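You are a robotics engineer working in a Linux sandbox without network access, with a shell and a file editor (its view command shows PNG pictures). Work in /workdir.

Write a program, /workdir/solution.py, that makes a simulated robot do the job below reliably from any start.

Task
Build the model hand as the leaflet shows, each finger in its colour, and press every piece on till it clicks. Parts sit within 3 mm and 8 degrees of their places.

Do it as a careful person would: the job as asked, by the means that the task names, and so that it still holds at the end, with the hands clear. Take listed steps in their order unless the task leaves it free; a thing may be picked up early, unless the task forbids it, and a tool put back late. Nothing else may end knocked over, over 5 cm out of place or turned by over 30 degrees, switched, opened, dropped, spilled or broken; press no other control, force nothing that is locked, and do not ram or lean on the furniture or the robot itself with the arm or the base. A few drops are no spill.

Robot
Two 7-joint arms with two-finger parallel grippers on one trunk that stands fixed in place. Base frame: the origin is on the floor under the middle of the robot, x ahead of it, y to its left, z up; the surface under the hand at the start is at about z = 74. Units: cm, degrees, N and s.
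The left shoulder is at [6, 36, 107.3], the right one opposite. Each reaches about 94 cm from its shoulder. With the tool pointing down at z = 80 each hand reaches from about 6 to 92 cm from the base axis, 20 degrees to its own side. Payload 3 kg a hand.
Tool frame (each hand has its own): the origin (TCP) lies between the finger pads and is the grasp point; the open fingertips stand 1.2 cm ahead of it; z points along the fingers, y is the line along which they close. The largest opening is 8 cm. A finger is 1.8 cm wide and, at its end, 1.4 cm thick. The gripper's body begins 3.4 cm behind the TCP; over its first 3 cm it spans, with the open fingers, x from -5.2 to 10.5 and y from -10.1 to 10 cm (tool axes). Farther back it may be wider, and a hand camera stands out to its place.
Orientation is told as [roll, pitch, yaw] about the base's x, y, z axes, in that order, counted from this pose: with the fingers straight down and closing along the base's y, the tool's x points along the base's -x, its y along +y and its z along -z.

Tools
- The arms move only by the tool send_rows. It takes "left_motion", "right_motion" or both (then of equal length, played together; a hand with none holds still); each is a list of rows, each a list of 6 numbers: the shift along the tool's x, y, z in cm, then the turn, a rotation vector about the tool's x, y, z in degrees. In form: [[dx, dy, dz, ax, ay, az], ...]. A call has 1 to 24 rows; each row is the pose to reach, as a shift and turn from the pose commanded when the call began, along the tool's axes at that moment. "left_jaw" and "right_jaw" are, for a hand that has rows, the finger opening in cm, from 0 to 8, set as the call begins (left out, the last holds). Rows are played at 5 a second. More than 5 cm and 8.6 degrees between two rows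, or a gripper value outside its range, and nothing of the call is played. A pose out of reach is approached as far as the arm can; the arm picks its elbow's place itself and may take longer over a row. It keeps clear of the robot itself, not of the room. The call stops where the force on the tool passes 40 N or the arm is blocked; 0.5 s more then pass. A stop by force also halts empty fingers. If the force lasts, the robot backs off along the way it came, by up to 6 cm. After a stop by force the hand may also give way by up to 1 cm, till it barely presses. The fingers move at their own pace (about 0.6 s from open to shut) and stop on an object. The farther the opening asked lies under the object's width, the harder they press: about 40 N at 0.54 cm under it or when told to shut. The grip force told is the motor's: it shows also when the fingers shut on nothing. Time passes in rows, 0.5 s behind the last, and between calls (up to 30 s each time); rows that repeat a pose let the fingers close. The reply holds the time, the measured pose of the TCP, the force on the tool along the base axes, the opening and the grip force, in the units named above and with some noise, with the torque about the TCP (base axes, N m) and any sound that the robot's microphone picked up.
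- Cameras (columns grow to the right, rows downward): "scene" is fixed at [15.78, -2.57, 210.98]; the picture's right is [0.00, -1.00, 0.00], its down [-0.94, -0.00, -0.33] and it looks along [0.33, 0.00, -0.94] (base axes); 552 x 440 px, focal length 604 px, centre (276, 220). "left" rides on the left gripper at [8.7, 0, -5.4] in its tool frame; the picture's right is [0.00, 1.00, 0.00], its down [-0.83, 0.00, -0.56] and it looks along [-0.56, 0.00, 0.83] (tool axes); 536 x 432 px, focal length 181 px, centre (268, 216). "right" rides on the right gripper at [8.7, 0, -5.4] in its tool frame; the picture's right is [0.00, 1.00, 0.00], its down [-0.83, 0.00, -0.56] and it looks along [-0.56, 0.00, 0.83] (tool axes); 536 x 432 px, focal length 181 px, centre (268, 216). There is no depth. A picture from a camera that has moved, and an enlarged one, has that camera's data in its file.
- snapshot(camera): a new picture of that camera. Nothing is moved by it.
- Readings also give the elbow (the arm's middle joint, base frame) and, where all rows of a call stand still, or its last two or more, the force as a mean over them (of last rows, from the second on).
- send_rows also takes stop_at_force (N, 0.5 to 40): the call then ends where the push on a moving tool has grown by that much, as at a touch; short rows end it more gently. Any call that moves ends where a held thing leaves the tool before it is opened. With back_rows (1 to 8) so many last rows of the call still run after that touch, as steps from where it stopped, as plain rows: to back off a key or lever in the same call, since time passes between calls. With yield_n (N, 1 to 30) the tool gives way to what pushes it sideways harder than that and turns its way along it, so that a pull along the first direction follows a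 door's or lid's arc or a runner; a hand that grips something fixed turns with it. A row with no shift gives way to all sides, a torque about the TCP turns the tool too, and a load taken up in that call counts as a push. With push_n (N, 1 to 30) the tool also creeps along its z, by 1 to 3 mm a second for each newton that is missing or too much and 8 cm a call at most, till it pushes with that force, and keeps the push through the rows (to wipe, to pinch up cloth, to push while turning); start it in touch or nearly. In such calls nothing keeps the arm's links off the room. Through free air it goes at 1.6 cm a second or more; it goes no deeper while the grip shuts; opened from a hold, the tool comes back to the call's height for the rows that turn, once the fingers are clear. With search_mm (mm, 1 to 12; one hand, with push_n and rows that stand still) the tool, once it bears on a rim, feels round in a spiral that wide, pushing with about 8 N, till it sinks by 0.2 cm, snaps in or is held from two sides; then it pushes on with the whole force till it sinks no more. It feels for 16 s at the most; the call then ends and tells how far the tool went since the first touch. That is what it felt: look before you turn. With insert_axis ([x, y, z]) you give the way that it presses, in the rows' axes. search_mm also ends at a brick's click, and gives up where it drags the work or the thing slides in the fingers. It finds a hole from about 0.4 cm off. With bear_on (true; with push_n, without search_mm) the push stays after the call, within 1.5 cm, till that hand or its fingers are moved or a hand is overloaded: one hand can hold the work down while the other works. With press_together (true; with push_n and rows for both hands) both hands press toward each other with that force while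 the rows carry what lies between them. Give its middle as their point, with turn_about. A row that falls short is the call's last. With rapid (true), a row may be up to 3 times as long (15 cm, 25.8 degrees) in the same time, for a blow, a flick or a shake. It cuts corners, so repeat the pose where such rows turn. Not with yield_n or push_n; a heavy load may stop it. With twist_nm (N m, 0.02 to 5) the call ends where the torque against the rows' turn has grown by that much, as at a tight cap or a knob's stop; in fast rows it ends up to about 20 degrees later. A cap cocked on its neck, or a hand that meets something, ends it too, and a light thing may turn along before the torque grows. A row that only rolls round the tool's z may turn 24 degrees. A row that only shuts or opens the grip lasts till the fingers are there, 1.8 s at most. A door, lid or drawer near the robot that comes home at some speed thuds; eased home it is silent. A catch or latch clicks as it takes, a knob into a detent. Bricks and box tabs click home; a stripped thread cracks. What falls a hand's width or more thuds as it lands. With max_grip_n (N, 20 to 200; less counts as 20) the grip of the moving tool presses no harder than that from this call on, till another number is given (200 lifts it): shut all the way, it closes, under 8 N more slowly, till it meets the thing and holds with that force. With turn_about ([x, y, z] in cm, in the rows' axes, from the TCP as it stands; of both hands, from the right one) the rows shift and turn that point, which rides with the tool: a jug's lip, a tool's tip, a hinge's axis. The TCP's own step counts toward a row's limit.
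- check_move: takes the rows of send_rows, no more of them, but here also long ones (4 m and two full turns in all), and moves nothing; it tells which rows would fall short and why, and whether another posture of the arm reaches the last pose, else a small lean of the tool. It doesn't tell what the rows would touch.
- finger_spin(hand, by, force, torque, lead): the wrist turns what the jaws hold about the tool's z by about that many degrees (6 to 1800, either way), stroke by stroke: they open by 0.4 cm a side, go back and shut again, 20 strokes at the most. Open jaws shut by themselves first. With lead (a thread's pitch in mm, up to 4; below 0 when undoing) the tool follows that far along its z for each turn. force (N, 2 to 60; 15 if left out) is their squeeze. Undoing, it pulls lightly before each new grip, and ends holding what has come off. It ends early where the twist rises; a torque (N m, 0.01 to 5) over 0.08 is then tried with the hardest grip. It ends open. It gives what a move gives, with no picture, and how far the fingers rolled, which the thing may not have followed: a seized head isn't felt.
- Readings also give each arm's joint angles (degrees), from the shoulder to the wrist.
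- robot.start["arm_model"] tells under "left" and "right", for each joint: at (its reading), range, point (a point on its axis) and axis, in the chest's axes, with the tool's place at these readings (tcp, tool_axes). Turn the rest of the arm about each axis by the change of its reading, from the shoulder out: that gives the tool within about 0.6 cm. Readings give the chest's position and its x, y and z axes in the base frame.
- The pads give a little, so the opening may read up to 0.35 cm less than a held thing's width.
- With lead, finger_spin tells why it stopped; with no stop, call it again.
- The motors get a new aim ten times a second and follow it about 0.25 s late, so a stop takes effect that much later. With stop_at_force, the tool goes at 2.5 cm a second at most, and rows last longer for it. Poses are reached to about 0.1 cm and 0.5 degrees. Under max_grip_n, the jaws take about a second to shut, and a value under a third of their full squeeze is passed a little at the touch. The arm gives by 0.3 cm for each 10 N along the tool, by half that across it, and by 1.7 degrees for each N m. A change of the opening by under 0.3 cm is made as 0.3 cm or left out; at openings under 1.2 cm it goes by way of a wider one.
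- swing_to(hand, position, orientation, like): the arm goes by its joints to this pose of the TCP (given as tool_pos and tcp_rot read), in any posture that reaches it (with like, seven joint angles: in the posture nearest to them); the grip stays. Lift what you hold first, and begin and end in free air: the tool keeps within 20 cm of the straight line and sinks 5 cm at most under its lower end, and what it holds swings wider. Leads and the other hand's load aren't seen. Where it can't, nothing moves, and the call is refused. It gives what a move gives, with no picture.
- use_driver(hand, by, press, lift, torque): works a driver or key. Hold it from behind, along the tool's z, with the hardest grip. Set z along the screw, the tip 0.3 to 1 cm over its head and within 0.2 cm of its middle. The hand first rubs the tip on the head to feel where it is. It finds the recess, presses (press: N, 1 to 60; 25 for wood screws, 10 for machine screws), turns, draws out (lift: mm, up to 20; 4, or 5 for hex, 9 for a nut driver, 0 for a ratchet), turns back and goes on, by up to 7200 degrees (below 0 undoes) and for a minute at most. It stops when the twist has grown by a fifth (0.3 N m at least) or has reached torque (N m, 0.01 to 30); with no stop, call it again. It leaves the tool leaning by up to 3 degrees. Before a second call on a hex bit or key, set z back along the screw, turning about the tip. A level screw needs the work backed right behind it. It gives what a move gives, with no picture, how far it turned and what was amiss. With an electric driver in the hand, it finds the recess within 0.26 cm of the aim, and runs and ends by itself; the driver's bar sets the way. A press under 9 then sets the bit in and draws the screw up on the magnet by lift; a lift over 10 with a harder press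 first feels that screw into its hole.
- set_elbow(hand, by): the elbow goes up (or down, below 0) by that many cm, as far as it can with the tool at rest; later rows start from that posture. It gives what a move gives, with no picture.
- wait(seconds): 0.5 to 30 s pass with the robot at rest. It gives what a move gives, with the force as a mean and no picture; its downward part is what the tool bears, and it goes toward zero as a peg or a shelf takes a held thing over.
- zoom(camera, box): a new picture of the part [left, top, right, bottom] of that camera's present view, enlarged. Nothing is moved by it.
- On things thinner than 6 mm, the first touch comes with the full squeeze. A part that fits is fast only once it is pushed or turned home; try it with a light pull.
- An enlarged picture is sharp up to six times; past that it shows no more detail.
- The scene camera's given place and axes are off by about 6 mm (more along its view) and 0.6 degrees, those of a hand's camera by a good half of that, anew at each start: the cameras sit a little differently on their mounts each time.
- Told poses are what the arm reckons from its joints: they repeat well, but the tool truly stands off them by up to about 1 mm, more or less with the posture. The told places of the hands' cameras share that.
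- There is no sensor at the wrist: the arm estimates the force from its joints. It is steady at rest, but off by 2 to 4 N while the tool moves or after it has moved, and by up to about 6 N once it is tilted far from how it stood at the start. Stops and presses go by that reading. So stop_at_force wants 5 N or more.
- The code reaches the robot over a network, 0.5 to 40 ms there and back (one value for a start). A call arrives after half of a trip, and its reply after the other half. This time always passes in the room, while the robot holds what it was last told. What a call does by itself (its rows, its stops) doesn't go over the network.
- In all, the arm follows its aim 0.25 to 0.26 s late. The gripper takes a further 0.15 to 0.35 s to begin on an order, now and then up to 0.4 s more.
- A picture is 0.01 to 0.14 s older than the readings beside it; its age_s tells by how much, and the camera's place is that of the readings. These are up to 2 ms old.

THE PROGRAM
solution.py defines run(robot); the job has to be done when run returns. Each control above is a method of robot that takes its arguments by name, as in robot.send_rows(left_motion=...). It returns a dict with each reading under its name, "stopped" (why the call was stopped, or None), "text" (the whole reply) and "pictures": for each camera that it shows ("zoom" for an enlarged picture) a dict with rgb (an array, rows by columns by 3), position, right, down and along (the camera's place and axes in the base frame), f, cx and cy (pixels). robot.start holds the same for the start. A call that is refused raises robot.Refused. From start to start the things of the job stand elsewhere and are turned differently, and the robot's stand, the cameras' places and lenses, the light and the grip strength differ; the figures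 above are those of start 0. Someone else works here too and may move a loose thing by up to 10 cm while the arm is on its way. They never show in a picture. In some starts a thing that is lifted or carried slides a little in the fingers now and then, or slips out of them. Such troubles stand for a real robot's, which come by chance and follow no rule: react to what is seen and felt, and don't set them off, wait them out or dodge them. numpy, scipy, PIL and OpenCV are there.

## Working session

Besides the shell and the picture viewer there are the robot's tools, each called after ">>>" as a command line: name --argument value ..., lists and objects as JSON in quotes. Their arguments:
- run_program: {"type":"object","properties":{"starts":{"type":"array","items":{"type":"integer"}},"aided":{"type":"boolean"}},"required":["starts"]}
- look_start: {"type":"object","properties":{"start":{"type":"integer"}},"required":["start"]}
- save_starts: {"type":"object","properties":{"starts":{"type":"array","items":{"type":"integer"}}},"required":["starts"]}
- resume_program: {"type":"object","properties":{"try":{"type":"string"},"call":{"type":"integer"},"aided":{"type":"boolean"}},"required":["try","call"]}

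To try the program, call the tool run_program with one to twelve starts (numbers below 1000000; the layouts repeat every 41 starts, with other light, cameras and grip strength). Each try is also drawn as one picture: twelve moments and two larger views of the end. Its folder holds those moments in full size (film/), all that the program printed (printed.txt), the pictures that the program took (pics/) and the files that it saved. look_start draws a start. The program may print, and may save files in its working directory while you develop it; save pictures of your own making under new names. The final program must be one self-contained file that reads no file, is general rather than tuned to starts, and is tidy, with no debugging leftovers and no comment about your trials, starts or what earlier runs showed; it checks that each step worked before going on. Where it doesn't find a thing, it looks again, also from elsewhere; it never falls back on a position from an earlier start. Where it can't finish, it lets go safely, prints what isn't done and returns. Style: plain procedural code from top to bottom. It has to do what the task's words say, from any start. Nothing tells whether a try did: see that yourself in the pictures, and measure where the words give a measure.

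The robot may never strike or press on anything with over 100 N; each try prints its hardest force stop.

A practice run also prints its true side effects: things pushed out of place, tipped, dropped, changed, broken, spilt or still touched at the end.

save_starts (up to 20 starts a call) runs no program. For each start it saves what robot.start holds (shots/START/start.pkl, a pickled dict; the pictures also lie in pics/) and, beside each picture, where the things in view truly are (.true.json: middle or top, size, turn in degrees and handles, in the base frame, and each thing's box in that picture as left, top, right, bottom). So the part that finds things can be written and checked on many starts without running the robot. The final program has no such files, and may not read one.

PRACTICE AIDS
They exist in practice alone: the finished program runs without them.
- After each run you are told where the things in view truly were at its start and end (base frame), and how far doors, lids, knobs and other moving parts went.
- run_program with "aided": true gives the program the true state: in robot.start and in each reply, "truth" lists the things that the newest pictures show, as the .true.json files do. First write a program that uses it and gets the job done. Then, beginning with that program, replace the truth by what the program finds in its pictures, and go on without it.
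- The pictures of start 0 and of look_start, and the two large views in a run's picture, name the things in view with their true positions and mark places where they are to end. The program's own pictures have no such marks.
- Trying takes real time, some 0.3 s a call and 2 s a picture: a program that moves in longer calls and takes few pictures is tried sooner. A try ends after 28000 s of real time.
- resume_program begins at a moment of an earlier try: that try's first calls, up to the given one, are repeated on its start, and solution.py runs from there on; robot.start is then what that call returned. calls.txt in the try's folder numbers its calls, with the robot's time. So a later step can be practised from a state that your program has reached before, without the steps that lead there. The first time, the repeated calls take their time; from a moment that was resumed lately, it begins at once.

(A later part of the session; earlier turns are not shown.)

```bash
cd /workdir && cat dev/p1*.py dev/p5*.py
```

```text
"""Builds the model hand: palm on the stand, then thumb, knuckles, middle joints and tips.

Units are cm and degrees. A pose is a 4 x 4 matrix, a shape a list of convex
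parts (arrays of corners), and a cloud an array of points on surfaces.
"""
import itertools

import cv2
import numpy as np
from scipy import ndimage
from scipy.optimize import linear_sum_assignment
from scipy.spatial import ConvexHull, cKDTree
from scipy.spatial.distance import cdist
from scipy.spatial.transform import Rotation

# ---------------------------------------------------------------- the kit

TABLE = 74.0
SIDE = {'left': 1, 'right': -1}
OTHER = {'left': 'right', 'right': 'left'}

# (colour, kind): radius, length of the body, radius of the peg on top; in the leaflet's order.
PIECES = {
    ('red', 'knuckle'): (1.10, 3.1, 0.375), ('red', 'tip'): (1.00, 3.0, 0),
    ('orange', 'knuckle'): (0.98, 3.7, 0.375), ('yellow', 'knuckle'): (0.98, 4.1, 0.375),
    ('green', 'knuckle'): (0.98, 3.8, 0.375), ('blue', 'knuckle'): (0.93, 3.1, 0.375),
    ('orange', 'middle'): (0.90, 2.4, 0.3), ('yellow', 'middle'): (0.90, 2.7, 0.3),
    ('green', 'middle'): (0.90, 2.5, 0.3), ('blue', 'middle'): (0.85, 2.1, 0.3),
    ('orange', 'tip'): (0.83, 2.4, 0), ('yellow', 'tip'): (0.83, 2.5, 0),
    ('green', 'tip'): (0.83, 2.4, 0), ('blue', 'tip'): (0.78, 2.2, 0),
}
PEG = 0.8
# The palm's frame: origin under the wrist, x from the thumb to the little finger, z up.
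PALM_PEGS = {'red': (-6.8, 3.6), 'orange': (-3.45, 8.4), 'yellow': (-1.15, 8.7),
             'green': (1.15, 8.4), 'blue': (3.45, 7.7)}
PALM_FACES = [
    [(-2.4, 0), (2.45, 0), (3.9, 1.8), (4.25, 2.55), (4.6, 7.7), (-4.6, 7.7), (-4.6, 0.75)],
    [(-4.5, 0.7), (-7.7, 2.5), (-7.9, 2.75), (-8.0, 3.6), (-4.5, 3.6)],
    [(-5.4, 3.55), (-4.6, 4.6), (-4.0, 4.6), (-4.0, 3.55)],
    [(-4.6, 7.0), (-4.6, 8.4), (2.3, 8.4), (2.3, 7.0)],
    [(-2.3, 8.0), (-2.3, 8.7), (0, 8.7), (0, 8.0)],
]
PALM_MIDDLE = np.array([-0.7, 0, 4.5])
STUMP_TOP = 6.2


# ---------------------------------------------------------------- poses and shapes

def unit(v):
    return np.asarray(v, float) / np.linalg.norm(v)


def heading(v):
    return np.degrees(np.arctan2(v[1], v[0]))


def wrap(angle):
    return (angle + 180) % 360 - 180


def shift(x=0.0, y=0.0, z=0.0):
    T = np.eye(4)
    T[:3, 3] = x, y, z
    return T


def turn(x=0.0, y=0.0, z=0.0):
    """The pose that turns by this rotation vector."""
    T = np.eye(4)
    T[:3, :3] = cv2.Rodrigues(np.radians([x, y, z], dtype=float))[0]
    return T


def turn_of(T):
    return Rotation.from_matrix(T[:3, :3]).as_rotvec(degrees=True)


def turning(a, b):
    """The smallest turn that takes the direction a to b."""
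    return turn(*Rotation.align_vectors(b, a)[0].as_rotvec(degrees=True))


def apart(a, b):
    """The distance and the angle between two poses."""
    return np.linalg.norm(a[:3, 3] - b[:3, 3]), np.linalg.norm(turn_of(np.linalg.inv(a) @ b))


def apply(T, points):
    return np.asarray(points) @ T[:3, :3].T + T[:3, 3]


def placed(T, shape):
    return [apply(T, part) for part in shape]


def lowest(T, parts):
    return apply(T, np.vstack(parts))[:, 2].min()


def raised(T, by):
    return shift(z=by) @ T


DOWN = turn(y=180)


def tool_pose(point, yaw, pitch=0.0):
    """Fingers closing level; with pitch > 0 they point along yaw, the camera underneath."""
    return shift(*point) @ turn(z=yaw) @ turn(y=-pitch) @ DOWN


def box(x0, x1, y0, y1, z0, z1):
    return np.array([(x, y, z) for x in (x0, x1) for y in (y0, y1) for z in (z0, z1)], float)


def turned(profile, x=0.0, y=0.0):
    """A round convex part with an upright axis, from its (height, radius) profile."""
    a = np.radians(np.arange(0, 360, 18))
    return np.vstack([np.c_[x + r * np.cos(a), y + r * np.sin(a), z + 0 * a] for z, r in profile])


def peg(x, z, radius, length=PEG):
    return turned([(z - 0.3, radius), (z + length - 0.1, radius), (z + length, radius - 0.1)], x)


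def piece_shape(radius, length, peg_radius):
    """A finger piece, its socket at the origin and its axis along z."""
    foot = [(0, 0.87 * radius), (0.2, radius)]
    if not peg_radius:
        dome = [(length - radius + radius * np.sin(a), radius * np.cos(a)) for a in np.radians(range(0, 91, 15))]
        return [turned(foot + dome)]
    waist = length / 2
    return [turned(foot + [(waist + 0.05, 0.9 * radius)]),
            turned([(waist - 0.05, 0.9 * radius), (length - 0.4, radius), (length, 0.85 * radius)]),
            peg(0, length, peg_radius)]


SHAPES = {name: piece_shape(*sizes) for name, sizes in PIECES.items()}
SHAPES['palm'] = ([np.array([(x, y, z) for x, z in face for y in (-1.2, 1.2)]) for face in PALM_FACES]
                  + [peg(x, z, 0.45) for x, z in PALM_PEGS.values()])
# The stand has the palm's axes: the thick peg is on the thumb's side, at -x.
STAND_BASE = [box(-7, 7, -5, 5, 0, 2)]
STUMP = [np.vstack([turned([(2, 1)]) * (3.0, 2.1, 1), turned([(STUMP_TOP, 1)]) * (2.4, 1.5, 1)]),
         peg(-1, STUMP_TOP, 0.6, 1.4), peg(1, STUMP_TOP, 0.4, 1.4)]
SHAPES['stand'] = STAND_BASE + STUMP
# What else stands on the table: two dowel boards, the palm's rack and the leaflet on its easel.
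for name, half, pins in (('long board', 10.5, (-7.5, -2.5, 2.5, 7.5)), ('short board', 8.0, (-5, 0, 5))):
    SHAPES[name] = [box(-half, half, -5.25, 5.25, 0, 0.9)] + [peg(x, 0.9, 0.3) + (0, y, 0) for x in pins for y in (-2.8, 2.8)]
SHAPES['rack'] = [box(-4.8, 4.8, -3.5, 3.5, 0, 0.8), box(-4.5, 4.5, 1.3, 2.1, 0, 3.2), box(-4.5, 4.5, -2.1, -1.3, 0, 3.2)]
SHAPES['leaflet'] = [np.vstack([box(0, 19, -21, 21, 0, 0), box(12.5, 15.5, -21, 21, 27, 27)])]


def places(stand):
    """Where each part belongs with the stand at this pose."""
    found = {'stand': stand, 'palm': stand @ shift(z=STUMP_TOP)}
    tops = {colour: found['palm'] @ shift(x, 0, z) for colour, (x, z) in PALM_PEGS.items()}
    for name, (_, length, _) in PIECES.items():
        found[name] = tops[name[0]]
        tops[name[0]] = found[name] @ shift(z=length)
    return found


SHAPES['model'] = [part for name, T in places(np.eye(4)).items() for part in placed(T, SHAPES[name])]


def finger_shape(gap, sweep=0.0):
    """Both fingers in the tool frame; sweep adds the room that each crosses as it shuts."""
    inner, outer = gap / 2 - sweep, gap / 2
    finger = np.vstack([box(-0.9, 0.9, inner, outer + 1.4, 1.2, 1.2), box(-1.05, 1.05, inner, outer + 2.6, -3.4, -3.4)])
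    return [finger, finger * (1, -1, 1)]


GRIPPER_BODY = [box(-1.9, 1.9, -10.1, 10.1, -9.5, -3.4), box(-5.2, -1.9, -1.6, 1.6, -8.5, -5.0),
                box(7.5, 11.0, -1.8, 1.8, -8.7, -5.1), box(1.9, 9.0, -1.2, 1.2, -10.5, -7.0),
                box(-4.4, 4.4, -4.4, 4.4, -16.0, -10.5)]
# The dark pads at the widest opening, and the camera's nominal mount, in the tool frame.
PAD = np.array([(0.74, 5.0, 1.08), (0.71, 4, 1.11), (-0.56, 4, 1.12), (-0.85, 4, 0.59), (-0.85, 4, -0.55),
                (-0.86, 4.85, -0.55), (0.74, 5.0, -0.49)])
MOUNT = shift(8.651, 0, -5.323) @ turn(y=-34.22) @ turn(z=90)


# ---------------------------------------------------------------- moving

class Trouble(Exception):
    """A step didn't go as it should."""


def note(job, reply):
    """Keeps the readings of a reply."""
    for hand in SIDE:
        arm = job[hand]
        attitude = Rotation.from_euler('xyz', reply[hand + '_tcp_rot'], degrees=True).as_rotvec(degrees=True)
        arm['tool'] = shift(*(arm['bias'] + reply[hand + '_tool_pos'])) @ turn(*attitude) @ DOWN
        arm['joints'], arm['gap'] = np.array(reply[hand + '_joint angles']), reply[hand + '_finger_gap']
    return reply


def rows_to(start, poses):
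    """These poses as rows from the pose start; the turn keeps growing past half a circle."""
    rows = [np.zeros(6)]
    for step in np.linalg.inv(start) @ poses:
        near = turn_of(step)
        far = near - 360 * unit(near + 1e-9)
        rows.append(np.r_[step[:3, 3], min(near, far, key=lambda way: np.linalg.norm(way - rows[-1][3:]))])
    return np.array(rows[1:]).tolist()


def lean_and_yaw(T):
    """A tool's attitude as a yaw of the upright tool followed by a lean (a level rotation vector)."""
    lean = turn_of(turning((0, 0, -1), T[:3, 2]))
    return lean, heading((turn(*-lean) @ T)[:3, 1]) - 90


def between(a, b, about=0.0):
    """Row by row from a to b: straight, leaning evenly, and rolling the way round that is nearest to about."""
    (lean_a, yaw_a), (lean_b, yaw_b) = lean_and_yaw(a), lean_and_yaw(b)
    roll = about + wrap(yaw_b - yaw_a - about)
    count = int(max(apart(a, b)[0] / 4, (np.linalg.norm(lean_b - lean_a) + abs(roll)) / 7.5)) + 1
    return [shift(*(a[:3, 3] + s * (b[:3, 3] - a[:3, 3]))) @ turn(*(lean_a + s * (lean_b - lean_a))) @ turn(z=yaw_a + s * roll) @ DOWN
            for s in np.arange(1, count + 1) / count]


def send(job, hand, poses, **options):
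    """One call of rows through these poses; notices a load that has gone."""
    arm = job[hand]
    reply = note(job, job['robot'].send_rows(**{hand + '_motion': rows_to(arm['tool'], poses)}, **options))
    log('send', hand, len(poses), options, arm['tool'][:3, 3], 'off', np.array(apart(arm['tool'], poses[-1])), arm['gap'], np.array(arm['joints']).round().astype(int), extra(reply))  # dbg
    if arm['load'] and arm['gap'] < 0.5:
        arm['load'] = None
        raise Trouble('it slipped out of the fingers')
    return reply


def follow(job, hand, poses):
    """Takes the tool through these poses, which are a row apart."""
    for k in range(0, len(poses), 23):
        stretch = poses[k:k + 23]
        reply = send(job, hand, stretch + stretch[-1:])
        distance, angle = apart(job[hand]['tool'], stretch[-1])
        if reply['stopped'] or distance > 1.5 or angle > 3:
            raise Trouble(f"the {hand} hand didn't get there: {reply['stopped'] or 'out of reach'}")


def move(job, hand, goal):
    follow(job, hand, between(job[hand]['tool'], goal))


def settle(job, hand, goal):
    """Takes out what a move has left between the tool and its goal."""
    for _ in range(2):
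        distance, angle = apart(job[hand]['tool'], goal)
        if distance > 0.07 or angle > 0.4:
            move(job, hand, goal)


def feel(job, hand, goal, force):
    """Moves slowly toward the goal till something pushes back; gives how far the tool stayed short."""
    send(job, hand, between(job[hand]['tool'], goal), stop_at_force=force)
    return apart(job[hand]['tool'], goal)[0]


def jaws(job, hand, opening):
    if abs(job[hand]['gap'] - opening) > 0.15:
        send(job, hand, [job[hand]['tool']], **{hand + '_jaw': float(np.clip(opening, 0, 8))})


def rooms_along(job, hand, postures):
    """The room that the arm, the fingers and their load have in each of these postures."""
    arm, other = job[hand], job[OTHER[hand]]
    other_limbs = limbs_at(other, other['joints'])
    cloud = np.vstack([obstacles(job, hand), gripper_cloud(other['tool'], other['load'], other['grip']), *(other_limbs[:, None] + BALL)])
    parts = finger_shape(arm['gap']) + (placed(arm['grip'], SHAPES[arm['load']]) if arm['load'] else [])
    bodies, tools = solids(parts), [forward(arm, joints)[0] for joints in postures]
    return np.array([min(clearance(cloud, T, bodies), lowest(T, parts) - TABLE, body_room(job, T, cloud), limb_room(job, hand, joints, cloud),
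                         cdist(limbs_at(arm, joints), other_limbs).min() - 12.5) for T, joints in zip(tools, postures)])


def route(job, hand, goal, above, slack):
    """Legs of rows to so far above the goal: up, across as low as there is room, and down.
    None if the arm can't go that way, or would arrive with more than this slack of strain over the least."""
    arm, end, cloud = job[hand], raised(goal, above), obstacles(job, hand)
    start, most = arm['tool'], posture(arm, goal)[0] + slack
    short = wrap(lean_and_yaw(goal)[1] - lean_and_yaw(start)[1])
    for roll in (short, short - np.copysign(360, short)):
        ways = [(0, None)]
        for height in np.arange(min(start[2, 3], end[2, 3]), 125, 2.5):
            a, b = (raised(T, max(0, height - T[2, 3])) for T in (start, end))
            up, across, down = between(start, a), between(a, b, roll), between(b, end)
            postures = track(arm, arm['joints'], up + across + down + [goal])
            if (len(postures) > len(up + across + down) and strain_of(postures[-1]) < most
                    and all(limb_room(job, hand, joints, cloud) > -0.6 for joints in postures[len(up + across):])):
                room = rooms_along(job, hand, postures[len(up) - 1:len(up + across)]).min()
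                ways.append((min(2, round(room, 1)), (up, across, down)))
            if ways[-1][0] == 2:
                break
        room, legs = max(ways, key=lambda way: way[0])
        log('route', hand, 'roll', round(roll), 'room', room, 'z', legs and round(legs[1][0][2, 3]), len(ways), postures and postures[-1].round().astype(int) if room < 2 else 'ok')  # dbg
        if legs:
            legs = [leg for leg, origin in zip(legs, [start, legs[0][-1], legs[1][-1]]) if len(leg) > 1 or max(apart(origin, leg[0])) > 0.01]
            path = [T for leg in legs for T in leg] + [goal]
            marks = path[::-(len(path) // 24 + 1)][::-1]
            text = job['robot'].check_move(**{hand + '_motion': rows_to(start, marks)})['text']
            if 'every row is in reach' in text:
                return legs
            log('check_move', text)  # dbg
    return None


def way_home(job, hand, T, joints, home):
    """From the tool pose T in this posture to a home posture, by rows as far as is good and then by the joints:
    (room, the poses from T on, the postures at which the joints take over and end)."""
    arm, home = job[hand], np.r_[home, np.clip(joints[6], *EASY[6])]
    best = -np.inf, None, None
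    for rise in (6, 14, 22):
        up = between(T, raised(T, rise))
        poses = [T] + up + between(up[-1], forward(arm, home)[0])
        postures = [joints] + track(arm, joints, poses[1:])
        rooms = rooms_along(job, hand, postures)
        rooms[:len(up)] += np.maximum(0, 2 - rooms[0])
        for k in range(len(postures) - 1, -1, -2):
            room = min(1.5, rooms[:k + 1].min())
            if room > best[0]:
                room = min(room, rooms_along(job, hand, np.linspace(postures[k], home, 12)[1:]).min())
                best = max(best, (room, poses[:k + 1], [postures[k], home]), key=lambda way: way[0])
    return best


def swing(job, hand, goal, above):
    """Goes by way of a home posture into the posture that suits the goal. Gives the leg of rows that remains, or None if there is no room."""
    arm, descent = job[hand], between(goal, raised(goal, above))
    joints = posture(arm, goal)[1]
    arrival = [] if joints is None else track(arm, joints, descent)
    best = -0.3, None, None
    for home in HOMES:
        if len(arrival) == len(descent) and best[0] < 1.5:
            leaving, coming = way_home(job, hand, arm['tool'], arm['joints'], home), way_home(job, hand, descent[-1], arrival[-1], home)
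            best = max(best, (min(leaving[0], coming[0]), leaving, coming), key=lambda way: way[0])
    _, leaving, coming = best
    log('swing' if leaving else 'no swing', hand, best[0], leaving and (len(leaving[1]), len(coming[1]), [q.round().astype(int) for q in leaving[2] + coming[2][::-1]]))  # dbg
    if leaving is None:
        return None
    follow(job, hand, leaving[1])
    for joints in leaving[2][1:] + coming[2][::-1]:
        T = forward(arm, joints)[0]
        attitude = Rotation.from_matrix((T @ DOWN)[:3, :3]).as_euler('xyz', degrees=True)
        note(job, job['robot'].swing_to(hand=hand, position=T[:3, 3].tolist(), orientation=attitude.tolist(), like=joints.tolist()))
        log('swung', joints.round().astype(int), arm['joints'].round().astype(int), np.array(apart(T, arm['tool'])))  # dbg
    return [coming[1][::-1]]


def travel(job, hand, goal, above=0.0):
    """Takes the tool clear of everything to so far above the goal; where rows won't do, the arm changes its posture on the way."""
    for slack in (80 if job[hand]['load'] else 50, np.inf):
        legs = route(job, hand, goal, above, slack)
        if legs is None:
            legs = swing(job, hand, goal, above)
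        if legs is not None:
            for leg in legs:
                follow(job, hand, leg)
            return
    raise Trouble(f'no way there for the {hand} hand')


def draw_in(job, hand):
    """Brings a hand that is far out toward its shoulder, as low over the table as there is room."""
    arm = job[hand]
    span = (arm['shoulder'] - arm['tool'][:3, 3]) * (1, 1, 0)
    beyond = np.linalg.norm(span) - 64
    for height in (0, 3, 6) if beyond > 4 else ():
        start = raised(arm['tool'], height)
        up, across = between(arm['tool'], start), between(start, shift(*(beyond * unit(span))) @ start)
        postures = track(arm, arm['joints'], up + across)[len(up):]
        count = np.argmin([strain_of(joints) - 4 * k for k, joints in enumerate(postures)] or [0]) + 1
        if postures and rooms_along(job, hand, postures[:count]).min() > 0.8:
            follow(job, hand, up + across[:count])
            return


def rest(job, hand):
    """Takes a hand out of the way."""
    if apart(job[hand]['tool'], rest_pose(hand))[0] > 2:
        travel(job, hand, rest_pose(hand))
```

```bash
cd /workdir && cat dev/p4*.py
```

```text
# ---------------------------------------------------------------- reach and room

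# The arm: from each joint's frame to the next, the joints' ranges, and the part of these that plans keep to.
LINKS = [shift(), turn(x=-90), shift(y=-31.6) @ turn(x=90), shift(8.25) @ turn(x=90),
         shift(-8.25, 38.4) @ turn(x=-90), turn(x=90) @ turn(z=180), shift(8.8) @ turn(x=90) @ turn(z=180)]
RANGES = np.array([(-164, 164), (-99, 99), (-164, 164), (6, 174), (-164, 164), (-33, 179), (-209, 119)])
EASY = np.array([(-60, 90), (-93, 93), (-70, 70), (12, 168), (-135, 135), (-10, 173), (-197, 107)])
# Postures, all but the last joint, with the tool upright over the arm's own side of the table: low and high.
HOMES = [(5, 10, 0, 135, 0, 35), (5, -10, 0, 130, 0, 60)]
NEVER = (np.inf, None)
REGRIP = 200


def spare_of(joints, ranges):
    return np.minimum(joints - ranges[:, 0], ranges[:, 1] - joints).min(-1)


def strain_of(joints):
    """How awkward a posture is: twisted, stretched, folded, with the elbow far out, or near the end of a joint's range."""
    elbow_out = -31.6 * np.sin(np.radians(joints[..., :2])).prod(-1)
    return (abs(joints - (15, 0, 0, 0, 0, 0, 0)) @ (0.2, 0, 0.4, 0, 0.1, 0, 0) + 3 * np.maximum(0, elbow_out - 6)
            + 4 * np.maximum(0, abs(joints[..., 3] - 102) - 47) + 4 * np.maximum(0, 16 - spare_of(joints, EASY)))


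def forward(arm, joints):
    """The tool's pose at these joint angles, and each joint's place and axis."""
    T, points, axes = shift(*arm['shoulder']), [], []
    for link, angle, sign in zip(LINKS, joints, -np.array([arm['side'], -1, arm['side'], 1, arm['side'], 1, arm['side']])):
        T = T @ link @ turn(z=sign * angle)
        points.append(T[:3, 3])
        axes.append(sign * T[:3, 2])
    return T @ shift(z=20.7), np.array(points), np.array(axes)


def track(arm, joints, poses):
    """The postures that rows through these poses lead to, as the arm moves its joints the least; they end where it can't follow."""
    postures, least = [], min(3, spare_of(joints, RANGES) - 0.5)
    for goal in poses:
        for share in (0.3, 0.5, 1, 1):
            T, points, axes = forward(arm, joints)
            J = np.c_[np.cross(axes, T[:3, 3] - points) / 100, axes]
            error = np.r_[np.degrees(goal - T)[:3, 3] / 100, turn_of(goal @ np.linalg.inv(T))]
            joints = joints + share * J @ np.linalg.solve(J.T @ J + 1e-5 * np.eye(6), error)
        if spare_of(joints, RANGES) < least or np.linalg.norm(error) > 0.5:
            break
        postures.append(joints)
    return postures


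def posture(arm, T):
    """The arm's easiest posture for this tool pose: (strain, joint angles)."""
    mirror = -arm['side']
    q7 = mirror * np.radians(np.arange(*EASY[6], 3))[:, None]
    z6 = T[:3, 2]
    x6 = np.cos(q7) * T[:3, 0] - np.sin(q7) * T[:3, 1]
    y6 = np.sin(q7) * T[:3, 0] + np.cos(q7) * T[:3, 1]
    span = T[:3, 3] - 20.7 * z6 + 8.8 * x6 - arm['shoulder']
    found = []
    with np.errstate(invalid='ignore'):
        q4 = np.radians(26.76) + np.arccos(((span ** 2).sum(1, keepdims=True) - 32.66 ** 2 - 39.276 ** 2) / (2 * 32.66 * 39.276))
        across = 8.25 * np.cos(q4) - 31.6 * np.sin(q4) - 8.25
        along = 8.25 * np.sin(q4) + 31.6 * np.cos(q4) + 38.4
        a, b = span @ z6[:, None], -(span * x6).sum(1, keepdims=True)
        for branch in (1, -1):
            q6 = (np.arctan2(b, a) + branch * np.arccos(along / np.hypot(a, b)) + np.pi / 2) % (2 * np.pi) - np.pi / 2
            z4 = np.cos(q6) * z6 - np.sin(q6) * x6
            x4 = (span - along * z4) / across
            y4 = np.cross(z4, x4)
            q5 = np.arctan2(-(y6 * x4).sum(1), (y6 * y4).sum(1))
            z3, x3 = np.cos(q4) * z4 - np.sin(q4) * x4, np.sin(q4) * z4 + np.cos(q4) * x4
            for lean in (1, -1):
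                q1, q3 = np.arctan2(lean * z3[:, 1], lean * z3[:, 0]), np.arctan2(lean * y4[:, 2], -lean * x3[:, 2])
                found.append(np.c_[mirror * q1, lean * np.arccos(z3[:, 2]), mirror * q3, q4, mirror * q5, q6, mirror * q7])
        found = np.degrees(np.vstack(found))
        found = found[spare_of(found, EASY) > 0]
    return (strain_of(found).min(), found[strain_of(found).argmin()]) if len(found) else NEVER


def limbs_at(arm, joints):
    """The middles of balls that cover the elbow, the wrist and the forearm, which bulges to one side of the wrist."""
    T, points, axes = forward(arm, joints)
    forearm = np.linspace(points[3], points[4], 9)
    bulge = forearm[4:] - arm['side'] * np.outer((2.5, 4.5, 6, 7, 7.5), axes[5])
    return np.vstack([forearm, bulge, points[3] + 4 * axes[3], points[3] - 4 * axes[3], apply(T, [(0, 0, -23.5), (0, 0, -19)])])


def surface(parts, step):
    """Points spread over the faces of these convex parts."""
    points = []
    for part in parts:
        for a, b, c in part[ConvexHull(part).simplices]:
            count = int(max(map(np.linalg.norm, (b - a, c - b, a - c))) / step * 1.5) + 1
            i, j = np.tril_indices(count + 1)
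            points.append(a + np.outer(i / count, b - a) + np.outer(j / count, c - b))
    points = np.vstack(parts + points)
    return points[np.unique(np.rint(points / step), axis=0, return_index=True)[1]]


def solids(parts):
    """Each convex part as its corners and the planes of its faces."""
    return [(part, np.unique(ConvexHull(part).equations.round(4), axis=0)) for part in parts]


CLOUDS = {name: surface(parts, 0.25 if name in PIECES else 1.5 if name == 'leaflet' else 0.4) for name, parts in SHAPES.items()}
GRIPPER_CLOUD = surface(GRIPPER_BODY + finger_shape(8), 1.0)
BODY = solids(GRIPPER_BODY)
BALL = 6 * Rotation.create_group('I').apply(unit((1, 2, 3)))


def rest_pose(hand):
    return tool_pose((54, 34 * SIDE[hand], 107), -110 * SIDE[hand])


def camera_at(eye, yaw, slant):
    """The tool pose that has the camera at eye, looking along yaw and by slant off straight down."""
    return tool_pose(eye, yaw, slant - 34.2) @ shift(*-MOUNT[:3, 3])


def gripper_cloud(T, name=None, grip=None):
    """Points on a gripper at this pose and on what it holds."""
    return np.vstack([apply(T, GRIPPER_CLOUD)] + ([apply(T @ grip, CLOUDS[name])] if name else []))


def obstacles(job, hand, without=()):
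    """Points on the things that this hand must keep off, and on the other hand at rest."""
    cloud = np.vstack([apply(T, CLOUDS[name]) for name, T in job['things'].items() if name not in without]
                      + [gripper_cloud(rest_pose(OTHER[hand]))])
    return cloud[cloud[:, 2] > TABLE + 0.1]


def clearance(cloud, T, bodies, enough=3.0):
    """The least distance from the points to these solids at the pose T."""
    corners = apply(T, np.vstack([part for part, _ in bodies]))
    near = cloud[cloud[:, 2] > corners[:, 2].min() - enough]
    near = near[((near > corners.min(0) - enough) & (near < corners.max(0) + enough)).all(1)]
    local = (near - T[:3, 3]) @ T[:3, :3]
    for part, faces in bodies:
        close = local[((local > part.min(0) - enough) & (local < part.max(0) + enough)).all(1)]
        enough = (close @ faces[:, :3].T + faces[:, 3]).max(1).min(initial=enough)
    return enough


def limb_room(job, hand, joints, cloud):
    """The room round the arm in this posture, less what its rough shape may be off by; it keeps out of the other's resting place."""
    limbs = limbs_at(job[hand], joints)
    high = cloud[cloud[:, 2] > limbs[:, 2].min() - 11][::5]
    return min(cdist(high, limbs).min(initial=np.inf), limbs[:, 2].min() - TABLE, job['edges']['left'] - limbs[:, 1].max() - 1,
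               cdist(job[OTHER[hand]]['resting'], limbs).min() - 6) - 7.5


def body_room(job, T, cloud):
    """The room round the gripper's body."""
    corners = apply(T, np.vstack(GRIPPER_BODY))
    return min(clearance(cloud, T, BODY) - 0.4, corners[:, 2].min() - TABLE - 0.4, job['edges']['left'] - corners[:, 1].max() - 2)


def effort(job, hand, T, cloud, fingers, beat=np.inf):
    """The arm's strain at this tool pose plus a charge for little room; inf where it can't be done or can't beat that."""
    strain, joints = posture(job[hand], T)
    if strain >= beat or posture(job[hand], raised(T, 5))[1] is None:
        return np.inf
    tips = lowest(T, [part for part, _ in fingers])
    room = min(clearance(cloud[cloud[:, 2] > tips - 0.08], T, fingers, 1.0), body_room(job, T, cloud), limb_room(job, hand, joints, cloud))
    return strain + 150 * max(0, 1 - room / 0.8) ** 2 + 300 * (room < 0.05) if room > -0.15 else np.inf


# ---------------------------------------------------------------- choosing grips

# Charges for a grip on a piece: by its angle off square, the tool's pitch, and how far it is off the best spot.
SKEWS = {0: 0, 15: 38, 30: 75, 45: 450, 60: 400, 75: 110, 90: 80}
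PITCHES = {-45: 0, -35: 4, -24: 8, 0: 18, 20: 26, -52: 400, -40: 400, -30: 400, -12: 400}
ASIDES = {0: 0, -0.5: 35, 0.5: 35, -1: 400, 1: 400}


def seatable(name, grip, leeway=0.0):
    """Whether a part held in this pose (in the tool frame) can be pressed home; leeway (cm) widens the limits."""
    tcp = np.linalg.inv(grip)[:3, 3]
    lean = np.degrees(np.arccos(np.clip(-grip[2, 2], -1, 1))) - 50 * leeway
    if name == 'palm':
        return abs(grip[1, 1]) > 0.98 and lean < 32 and abs(tcp[0]) < 1.8 + 3 * leeway and tcp[2] > 4.5
    return (abs(grip[1, 2]) < 0.1 and lean < 72 and 0.9 - leeway < tcp[2] < PIECES[name][1] + 0.3 + leeway
            and np.hypot(*tcp[:2]) < 1.25 + leeway)


def plan_watch(job, hand, name, T):
    """The pose from which this hand's camera looks along the closing line of the other, seating a part at the pose T: (effort, pose)."""
    point = apply(places(job['site'])[name], (0, 0, 2.3))
    eye = point + 27 * T[:3, 1] * np.sign(T[1, 1]) * SIDE[hand] + 4 * T[:3, 2] * (1, 1, 0) + (0, 0, 4 if name in PIECES else 16)
    poses = {off: camera_at(eye, heading(point - eye) + off, 62) for off in range(-36, 37, 12)}
    return min(((1.5 * abs(off) + posture(job[hand], pose)[0], pose) for off, pose in poses.items()), key=lambda plan: plan[0])


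def plan_seat(job, hand, name, grip, like=None):
    """The easiest tool pose, if possible like a given one, that has the held part in its place: (effort, pose)."""
    if not seatable(name, grip, 0.2):
        return NEVER
    model = places(job['site'])
    earlier = dict(itertools.takewhile(lambda part: part[0] != name, model.items()))
    cloud = obstacles(with_things(job, earlier), hand, [name, 'model'])
    cloud = cloud[cloud[:, 2] > TABLE + 2.5]
    width = 2.4 if name == 'palm' else 1.85 * PIECES[name][0]
    fingers = solids(finger_shape(width + 1.3, 0.65))
    best = NEVER
    spin = heading((np.linalg.inv(grip))[:3, 1]) - 90
    for yaw in [spin] if name == 'palm' else sorted(range(-180, 180, 6), key=lambda yaw: abs(wrap(2 * yaw))):
        T = model[name] @ turn(z=yaw - spin) @ np.linalg.inv(grip)
        charge = abs(wrap(2 * (yaw - spin * (name == 'palm')))) / 4 if like is None else 4 * apart(T, like)[1]
        cost = charge + effort(job, hand, T, cloud, fingers, best[0] - charge)
        if cost < best[0]:
            best = min(best, (cost + max(0, plan_watch(job, OTHER[hand], name, T)[0] - 40), T), key=lambda plan: plan[0])
    return best


def from_above(point, yaw, pitch):
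    """Tool poses with the pads' middle over this point and the fingertips just above the table or a board; each with the depth of its bite."""
    T = tool_pose(point, yaw, pitch) @ shift(z=-0.3)
    T = raised(T, TABLE + 0.15 - lowest(T, finger_shape(0)))
    return [(raised(T, level), point[2] - TABLE - level) for level in (0, 0.9, 1.8, 3.2) if 0.55 < point[2] - TABLE - level < 2.1]


def piece_grips(name, pose, most):
    """Ways to take a piece: across it, askew or by its ends; each as (charge, tool pose), with charges up to the most."""
    _, length, peg_radius = PIECES[name]
    standing = pose[2, 2] > 0.9
    for way, pitch, aside in itertools.product(range(0, 360, 15), PITCHES, ASIDES):
        askew, yaw = 0 if standing else abs(wrap(2 * way)) // 2, heading(pose[:3, 2]) + way
        charge = SKEWS[askew] + PITCHES[pitch] + ASIDES[aside]
        if charge < most and (askew < 45 or abs(aside) < 1):
            centre = np.clip(length - 1, 1.4, 2.2) if askew == 0 else (length + PEG * bool(peg_radius) * (askew > 45)) / 2
            for T, bite in from_above(apply(pose, (0, 0, centre)) + apply(turn(z=yaw), (aside, 0, 0)), yaw, pitch):
                yield charge + 80 * max(0, 0.75 - bite), T
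                if charge + 400 < most:
                    yield charge + 400, raised(T, bite - 0.55)


def palm_grips(pose):
    """Ways to take the palm: by its faces if it stands, by the thumb if it lies."""
    if pose[2, 2] > 0.7:
        for (x, z), yaw, pitch in itertools.product([(0, 6.7), (-1.5, 6.7), (1.5, 6.7), (0, 7.2), (-3.6, 6.7), (3.6, 6.2)], (0, 180), range(-60, 61, 15)):
            for askew in (0, -15, 15, -30, 30) if abs(x) > 3 else (0,):
                yield 10 * abs(x) + abs(pitch) / 2 + 30 * abs(z - 6.7) + 5 * abs(askew), pose @ tool_pose((x, 0, z), yaw + askew, pitch)
    else:
        along = heading(pose[:3, :3] @ (np.cos(np.radians(25)), 0, -np.sin(np.radians(25))))
        for yaw in (along, along + 180):
            for pitch, out in itertools.product((0, 20, -20, -35, -45), (0, 0.35)):
                for T, bite in from_above(apply(pose, (-7.25 - out, 0, 3.4)), yaw, pitch):
                    yield abs(pitch) / 2 + 60 * out + 100 * max(0, 1.1 - bite), T


def stand_grips(pose):
    for yaw in (0, 180):
        for pitch in (0, -15, 15, -30):
            yield abs(pitch), pose @ tool_pose((0, 0, 5.2), yaw, pitch)


def plan_grip(job, name, hands, most=400):
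    """The best way to take a part, among those charged less than the most: (effort, {hand, tool, opening, width}).
    A grip from which it can't be seated is charged for the second one that it takes."""
    pose = job['things'][name]
    own = apply(pose, CLOUDS[name])
    ways = stand_grips(pose) if name == 'stand' else palm_grips(pose) if name == 'palm' else piece_grips(name, pose, most)
    ways = [(charge, name == 'stand' or seatable(name, np.linalg.inv(T) @ pose), T) for charge, T in ways]
    ways = sorted(((charge + REGRIP * (not direct), direct, T) for charge, direct, T in ways), key=lambda way: way[0])
    best = NEVER
    for hand in sorted((hand for hand in hands if SIDE[hand] * pose[1, 3] > -18), key=lambda hand: -SIDE[hand] * pose[1, 3]):
        others = obstacles(job, hand, [name])
        for charge, direct, T in ways:
            if charge >= min(most, best[0] - 10):
                break
            charge += 150 * sum(hand == tried['hand'] and np.all(np.less(apart(T, tried['tool']), (1.2, 20))) for tried in job['failed'])
            local = apply(np.linalg.inv(T), own)
            between = (abs(local[:, 0]) < 1.2) & (abs(local[:, 1]) < 3) & (local[:, 2] < 1.3)
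            width = np.ptp(local[between, 1])
            centre = local[between, 1].min() + width / 2
            T = T @ shift(y=centre)
            beside = own[abs(local[:, 1] - centre) > width / 2 + 0.4]
            for spare in (0.7, 0.35) if clearance(own, T, BODY) > 0.4 else ():
                fingers = solids(finger_shape(width + 2 * spare, spare))
                cost = charge + 120 * (0.7 - spare) + effort(job, hand, T, others, fingers, best[0] - charge)
                if cost < best[0] and clearance(beside, T, fingers) > 0.08:
                    if direct and name != 'stand':
                        cost += np.interp(plan_seat(job, hand, name, np.linalg.inv(T) @ pose)[0], (40, 90, 140), (0, 50, REGRIP + 20))
                    if cost < best[0]:
                        best = cost, {'hand': hand, 'tool': T, 'opening': width + 2 * spare, 'width': width}
    return best


def with_things(job, things):
    """The job as it would be with these things at these poses."""
    return dict(job, things={**job['things'], **things})


def plan_site(job, hand, grip):
    """Where to build: near the robot, the thumb toward it, as far from the other things as can be. Gives (effort, pose)."""
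    cloud = obstacles(job, hand, ['stand'])
    fixed = obstacles(job, hand, ['stand', *PIECES])
    base, fingers = solids(STAND_BASE), solids(finger_shape(5))
    loose = np.array([middle(name, T)[:2] for name, T in job['things'].items() if name in PIECES or name == 'palm'])
    best = NEVER
    for x, y in np.mgrid[39:53, -10:11:2].reshape(2, -1).T:
        site = shift(x, y, TABLE)
        beyond = np.linalg.norm(np.maximum(abs(loose - (x, y)) - (7, 5), 0), axis=1)
        cost = 3 * abs(x - 48) + 2 * abs(y) + (np.maximum(0, 10 - beyond) ** 2).sum() + 200 * (clearance(cloud, site, base) < 1)
        if cost < best[0] and x - 9 > job['edges']['near'] and clearance(fixed, site, base) > 1:
            best = min(best, (cost + effort(job, hand, site @ np.linalg.inv(grip), fixed, fingers), site), key=lambda plan: plan[0])
    return best


def plan_aside(job, hand):
    """The tool pose that lays the held part on a free spot from which it is easily taken again: (effort, pose)."""
    name, grip = job[hand]['load'], job[hand]['grip']
    up = grip[:3, 2]
    if name == 'palm' and abs(grip[1, 1]) < 0.7:
        up = -np.sign(grip[2, 1]) * grip[:3, 1]
    elif name in PIECES and up[2] > -0.85:
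        up = apply(turn(y=-np.clip(np.degrees(np.arctan(up[2] / (up[0] + 1e-9))), -20, 45)), (0, 0, -1))
    level = turning(up, (0, 0, 1))
    level = turn(z=-heading((level @ grip)[:3, 2 if name in PIECES else 0])) @ level
    level = shift(*-middle(name, level @ grip)[:2]) @ level
    level = raised(level, TABLE - min(lowest(level @ grip, SHAPES[name]), lowest(level, finger_shape(0)) - 0.1))
    future = with_things(job, {'model': job['site']})
    cloud, fingers = obstacles(future, hand), solids(finger_shape(job[hand]['gap'] + 1.4))
    spots = np.mgrid[job['edges']['near'] + 9:72:3, 2:42:3].reshape(2, -1).T * (1, SIDE[hand])
    room = cKDTree(cloud[cloud[:, 2] < TABLE + 25, :2]).query(spots)[0] - (3 if name in PIECES else 7)
    cramped = np.maximum(0, 45 - np.linalg.norm(spots - job[hand]['shoulder'][:2], axis=1))
    charges = 10 * np.maximum(0, 6 - room) + 4 * cramped + np.linalg.norm(spots - (56, 20 * SIDE[hand]), axis=1)
    best = NEVER
    for k in [k for k in np.argsort(charges) if room[k] > 0.5][:12]:
        inward = heading(job[hand]['shoulder'][:2] - spots[k])
        for extra in (0, 35, -35, 70, -70):
            T = shift(*spots[k]) @ turn(z=inward + extra) @ level
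            cost = charges[k] + effort(job, hand, T, cloud, fingers, best[0] - charges[k])
            if cost + 10 < best[0]:
                again = plan_grip(with_things(future, {name: T @ grip}), name, [hand], REGRIP)[0]
                best = min(best, (cost + min(again, 500), T), key=lambda plan: plan[0])
        if best[0] < charges[k] + 80:
            break
    return best


def plan_drag(job, hand):
    """Tool poses, a row apart, in which the shut fingertips slide the lying palm round the other things to where it can be gripped."""
    pose, shoulder = job['things']['palm'], job[hand]['shoulder']
    rest_of = {name: T for name, T in job['things'].items() if name != 'palm'}
    blocked = ndimage.binary_dilation((height_map(rest_of) > TABLE + 0.2) | ~open_table(job['edges'], rest_of['leaflet']), iterations=4)
    centre, thumb = apply(pose, [PALM_MIDDLE + (0.7, 1.2 * np.sign(pose[2, 1]), 0), (-7, 0, 3)])
    offsets = np.dstack([*np.mgrid[-22:23, -22:23], np.zeros((45, 45))])
    reach, thumb_reach = (np.linalg.norm((offsets + point - shoulder)[..., :2], axis=2) for point in (centre, thumb))
    toll = 1 + 200 * heights_at(blocked, offsets[:, :, None] + apply(pose, CLOUDS['palm'][::8])).mean(2) + 99 * (reach > max(82, reach[22, 22] + 0.5))
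    costs = np.where(offsets.any(2), np.inf, 0)
    for _ in range(22):
        costs = np.minimum(costs, ndimage.minimum_filter(costs, 3) + toll)
    charges = np.where((offsets % 3).any(2) | (costs < 3), np.inf, costs + 4 * np.maximum(0, thumb_reach - 72))
    goals = [np.unravel_index(k, charges.shape) for k in np.argsort(charges, None)[:8]]
    cell = min(goals, key=lambda cell: charges[cell] + min(600, plan_grip(with_things(job, {'palm': shift(*offsets[cell]) @ pose}), 'palm', [hand])[0]) / 4)
    path = [offsets[cell]]
    while costs[cell]:
        near = np.abs(offsets - path[0]).max(2) == 1
        cell = np.unravel_index(np.argmin(np.where(near, costs + np.linalg.norm(offsets, axis=2) / 100, np.inf)), costs.shape)
        path.insert(0, offsets[cell])
    cloud, fingers, best = obstacles(job, hand, ['palm']), solids(finger_shape(0)), NEVER
    for inward, extra, pitch in itertools.product((0, 1.5, 2.7), (0, -20, 20), (-15, -30, -45, -55)):
        T = tool_pose(centre + inward * unit((shoulder - centre) * (1, 1, 0)), heading(shoulder - centre) + extra, pitch) @ shift(0.9, 0, -1.2)
        cost = 15 * inward + max(effort(job, hand, shift(*offset) @ T, cloud, fingers, best[0]) for offset in path[::3] + path[-1:])
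        best = min(best, (cost, [shift(*offset) @ T for offset in path]), key=lambda plan: plan[0])
    return best[1]


def plan_handover(job, giver):
    """Tool poses in the air for the giver and the taker of the palm, the easiest first."""
    taker, grip = OTHER[giver], job[giver]['grip']
    clouds = {hand: obstacles(job, hand) for hand in SIDE}
    clouds = {hand: cloud[cloud[:, 2] < TABLE + 35] for hand, cloud in clouds.items()}
    flat = turn(x=-90 * np.sign(grip[2, 1])) @ shift(*-PALM_MIDDLE)
    fingers, found = solids(finger_shape(6)), []
    takes = [tool_pose((x, 0, 6.9), yaw, pitch) for x, lean in ((0.5, 20), (1.5, 28)) for yaw, pitch in ((180, lean), (0, -lean))]
    takes = [T for T in takes if clearance(gripper_cloud(np.linalg.inv(grip)), T, BODY + fingers) > 0.8][:2]
    for x, y, lean, yaw in itertools.product((50, 60), (-10, 0, 10), (0, 25, 50), range(0, 360, 15)):
        pose = shift(x, y, 101) @ turn(x=-SIDE[giver] * lean) @ turn(z=yaw) @ flat
        give = pose @ np.linalg.inv(grip)
        give_strain, give_joints = posture(job[giver], give)
        for take in (pose @ T for T in takes if give_strain < 100):
            strain, joints = posture(job[taker], take)
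            strain = max(strain, posture(job[taker], take @ shift(z=-7))[0])
            if strain < 100 and cdist(limbs_at(job[taker], joints), limbs_at(job[giver], give_joints)).min() > 20:
                found.append((give_strain + strain, give, take))
    return [(give, take) for _, give, take in sorted(found, key=lambda plan: plan[0])[:40]
            if effort(job, giver, give, clouds[giver], fingers) < 100
            and effort(job, taker, take, np.vstack([clouds[taker], gripper_cloud(give)]), fingers) < 150]
```

```bash
cd /workdir && cat dev/p6*.py; cat tmp/ed.py
```

```text
# ---------------------------------------------------------------- looking

# For one survey after another, the camera's stations: x, distance from the middle, and slant toward the robot.
STATIONS = [((57, 21, 9), (77, 22, 0)), ((58, 30, 20), (72, 29, 0)), ((56, 12, 15), (80, 16, 0))]


def enlarged(job, hand, column, row, half):
    """A picture of the part of this hand's view that lies half a width round a pixel."""
    rows, columns = job[hand]['first']['rgb'].shape[:2]
    half = np.clip(half, 45, columns / 2) * np.array([1, rows / columns])
    centre = np.clip((column, row), half, (columns, rows) - half)
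    box = np.rint(np.r_[centre - half, centre + half]).astype(int).tolist()
    return job['robot'].zoom(camera=hand, box=box)['pictures']['zoom']


def look(job, hand, point, half, hiding=()):
    """A view of what lies within half (cm) of a point."""
    arm, lens = job[hand], job[hand]['first']
    x, y, z = apply(np.linalg.inv(arm['tool'] @ arm['camera']['mount']), point)
    picture = enlarged(job, hand, *(lens['f'] * np.array([x, y, half]) / z + (lens['cx'], lens['cy'], 0)))
    return make_view(picture, arm['gap'], arm['camera'], hiding)


def calibrate(arm, pictures):
    """Finds from plain pictures, the first of them mostly of the table, the camera's mount and the table's colour in it."""
    views = [make_view(picture, 8, {'mount': MOUNT, 'table': np.zeros(2, np.float32)}) for picture in pictures + [arm['first']]]
    mounts = [np.linalg.inv(MOUNT) @ mount for mount in map(true_mount, views) if mount is not None] or [np.eye(4)]
    offset = np.median([np.r_[mount[:3, 3], turn_of(mount)] for mount in mounts], 0)
    log('mount', np.array([np.r_[mount[:3, 3], turn_of(mount)] for mount in mounts]).tolist())  # dbg
    arm['camera'] = {'mount': MOUNT @ shift(*offset[:3]) @ turn(*offset[3:]),
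                     'table': np.median(views[0]['chroma'][140:250, 130:400].reshape(-1, 2), 0)}


def note_stand(job, stand):
    """Notes where the stand is, with all that is on it."""
    job['site'] = job['things']['stand'] = stand
    job['things'].update({name: places(stand)[name] for name in job['built']})


def tall_parts(job):
    """The stump and what is on it."""
    things = job['things']
    return placed(things['stand'], STUMP) + [part for name in job['built'] for part in placed(things[name], SHAPES[name])]


def model_looks(job):
    """The parts of the model so far, in the stand's frame, by their colour."""
    shapes = {'wood': STAND_BASE, 'grey': list(STUMP[:1] if 'palm' in job['built'] else STUMP)}
    for name, T in places(np.eye(4)).items():
        if name in job['built']:
            shapes.setdefault('grey' if name == 'palm' else name[0], []).extend(placed(T, SHAPES[name]))
    return shapes


def floor_map(job, without=None):
    """The heights on which a part can lie; very high where none can."""
    under = {name: T for name, T in job['things'].items() if name not in [*PIECES, *job['built'], without]}
    return np.where(open_table(job['edges'], under['leaflet']), height_map(under), TABLE + 30)


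def survey(job):
    """Looks over the whole table with both cameras, each time from other stations, and notes where everything is."""
    stations = STATIONS[job['surveys'] % len(STATIONS)]
    job['surveys'] += 1
    wide, views = {}, []
    for hand, side in SIDE.items():
        arm, plain, tiles = job[hand], [], []
        rest(job, OTHER[hand])
        for x, y, slant in stations:
            travel(job, hand, camera_at((x, side * y, 112), 180, slant))
            jaws(job, hand, 8)
            plain.append(job['robot'].snapshot(camera=hand)['pictures'][hand])
            tiles += [enlarged(job, hand, arm['first']['cx'] + side * inward, arm['first']['cy'] - 24, 107) for inward in (55, -41)]
        if 'camera' not in arm:
            calibrate(arm, plain)
        wide[hand] = [make_view(picture, 8, arm['camera']) for picture in plain]
        views += wide[hand] + [make_view(picture, 8, arm['camera']) for picture in tiles]
    keep('survey', views)  # dbg
    if job['surveys'] == 1:
        job['edges'] = {'near': 40 - min(19, table_edge(wide['right'][0], (40, -22, TABLE), (-1, 0, 0))),
                        'left': 44 + table_edge(wide['left'][0], (52, 44, TABLE), (0, 1, 0)),
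                        'right': -44 - table_edge(wide['right'][0], (52, -44, TABLE), (0, -1, 0))}
    find_all(job, views, [wide[hand][1] for hand in SIDE])
    log('surveyed', job['edges'], show(job))  # dbg
    surveyed(job)  # dbg


def find_all(job, views, far_views):
    """Notes the poses of the leaflet, the wooden things and the loose parts, as far as these views show them."""
    before, things = job['things'], {'leaflet': find_leaflet(far_views)}
    table = open_table(job['edges'], things['leaflet'])
    hide(views, placed(things['leaflet'], SHAPES['leaflet']))
    things.update(find_wooden(views, table))
    if 'stand' not in things:
        raise Trouble("the stand doesn't show")
    if not job['built']:
        things['stand'] = right_way_round(things['stand'], views)
    elif things['stand'][:3, 0] @ before['stand'][:3, 0] < 0:
        things['stand'] = things['stand'] @ turn(z=180)
    job['things'] = things
    note_stand(job, things['stand'])
    if 'palm' not in things:
        palm = find_palm(views, table & ~footprint(placed(things['stand'], STUMP), 0.5), floor_map(job))
        if palm is not None:
            things['palm'] = palm
    hide(views, tall_parts(job))
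    things.update(find_pieces(views, [name for name in PIECES if name not in things], floor_map(job)))
    job['things'] = {**before, **things}


def overlook(job, hand, point):
    """A tool pose over a point from which the camera shows it."""
    span = (point - job[hand]['shoulder']) * (1, 1, 0)
    return tool_pose(point - unit(span) * max(0, np.linalg.norm(span) - 76), heading(span) + 180, -34)


def viewpoint(job, hand, options, most):
    """The first of these tool poses in which the arm has room and no more than this strain, or else the one that comes nearest to that."""
    arm, best = job[hand], NEVER
    for pose in options:
        strain, joints = posture(arm, pose)
        if best[0] > 0 and joints is not None and strain - most < best[0]:
            room = rooms_along(job, hand, [joints] + track(arm, joints, [pose @ shift(y=y) for y in (-2, 2)])).min()
            if room > -0.5:
                best = min(best, (max(0, strain - most) + 100 * max(0, 1 - room), pose), key=lambda plan: plan[0])
    if best[1] is None:
        raise Trouble('there is no place to look from')
    return best[1]


def close_views(job, hand, T, point, half):
    """Two enlarged views of a point, from different places over the tool pose T."""
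    arm, views = job[hand], []
    rest(job, OTHER[hand])
    back = np.r_[unit((arm['shoulder'] - T[:3, 3])[:2]), 0]
    for height, aside in ((half + 3, 4), (half, -1)):
        options = [shift(*(pull * back)) @ raised(base, height + more) @ shift(y=aside * way) for base in (T, overlook(job, hand, point))
                   for more in (0, 4, 10, 18) for pull in (0, 3) for way in (1, -1)]
        travel(job, hand, viewpoint(job, hand, options, min(posture(arm, T)[0], 100) + 40))
        jaws(job, hand, 8)
        views.append(look(job, hand, point, half))
    return views


def inspect(job, name, hand, T):
    """Measures a part and its neighbours from close by, over the tool pose T."""
    things = job['things']
    old = things[name]
    point = middle(name, old)
    views = close_views(job, hand, T, point, 6 if name in PIECES else 11)
    keep('inspect', views, name, dict(things))  # dbg
    for other in ('long board', 'short board', 'rack'):
        if other in things and np.linalg.norm(apply(things[other], CLOUDS[other]) - point, axis=1).min() < 5:
            quality, seen = fit(things[other], looks(other), views, [0.3, 0.3, 0.01, 0.01, 0.01, 1], (0.6, 0.4, 0.2, 0.2))
            log('neighbour', other, quality, apart(things[other], seen))  # dbg
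            things[other] = seen
    if name in PIECES:
        kin = [other for other in PIECES if other[0] == name[0] and other not in job['built']]
        hide(views, tall_parts(job))
        found = find_pieces(views, kin, floor_map(job), (point, 3))
        quality = float(bool(found))
        if found and name not in found and min(found) in things:
            things[name] = things[min(found)]
        elif name not in found:
            del things[name]
        things.update(found)
    elif name == 'palm':
        guesses = [old] + [old @ shift(x) @ turn(z=180) for x in (0, -3.4) if old[2, 2] > 0.7]
        quality, seen = max((fit(T, looks(name), views, [1, 1, 0.5, 6, 6, 6], (1.0, 0.7, 0.5, 0.3, 0.2, 0.1, 0.1)) for T in guesses), key=lambda found: found[0])
        things[name] = grounded(name, seen, floor_map(job, name), views)
    else:
        quality, things[name] = fit(old, model_looks(job), views, ON_TABLE, (1.0, 0.7, 0.5, 0.3, 0.2, 0.1, 0.1))
    log('inspected', name, quality, name in things and np.array(apart(old, things[name])), show(job, name))  # dbg
    if quality < 0.35 and name == 'palm':
        del things[name]
    if quality < 0.35 or name not in things:
        raise Trouble('it is not where it was seen')


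def measure_grip(job, hand, view, spread):
    """Corrects the pose of the held part in the fingers from a view of it."""
    arm = job[hand]
    shapes = looks(arm['load'])
    colour_scores(view, *shapes)
    local = dict(view, eye=apply(np.linalg.inv(arm['tool']), view['eye']), axes=view['axes'] @ arm['tool'][:3, :3])
    found = [fit(arm['grip'], shapes, [local], spread)]
    if found[0][0] < 0.6:
        found += [fit(shift(x, 0, z) @ turn(y=angle) @ arm['grip'], shapes, [local], 2 * np.array(spread), (1.0, 0.8, 0.5, 0.3, 0.2, 0.1, 0.1))
                  for x, z in ((0, 0), (0.6, 0), (-0.6, 0), (0, 0.6), (0, -0.6)) for angle in (0, -20, 20)]
    quality, grip = max([found[0]] + [(quality - 0.1, grip) for quality, grip in found[1:]], key=lambda f: f[0])
    keep('grip', [local], arm['load'], arm['grip'], grip)  # dbg
    log('grip', arm['load'], quality, len(found), (grip - arm['grip'])[:3, 3], turn_of(grip @ np.linalg.inv(arm['grip'])), show({'things': {arm['load']: arm['tool'] @ grip}}))  # dbg
    if quality < 0.3:
        raise Trouble("it doesn't show in the fingers as it should")
    arm['grip'] = grip
def rep(f,a,b):
    f='/workdir/dev/'+[x for x in __import__('os').listdir('/workdir/dev') if x.startswith(f)][0]
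    s=open(f).read(); assert s.count(a)==1,(f,s.count(a),a); open(f,'w').write(s.replace(a,b))
def cut(f,a,b,new):
    """replace from the start of a up to the start of b"""
    f='/workdir/dev/'+[x for x in __import__('os').listdir('/workdir/dev') if x.startswith(f)][0]
    s=open(f).read(); i=s.index(a); j=s.index(b,i+1) if b else len(s); open(f,'w').write(s[:i]+new+s[j:])
```

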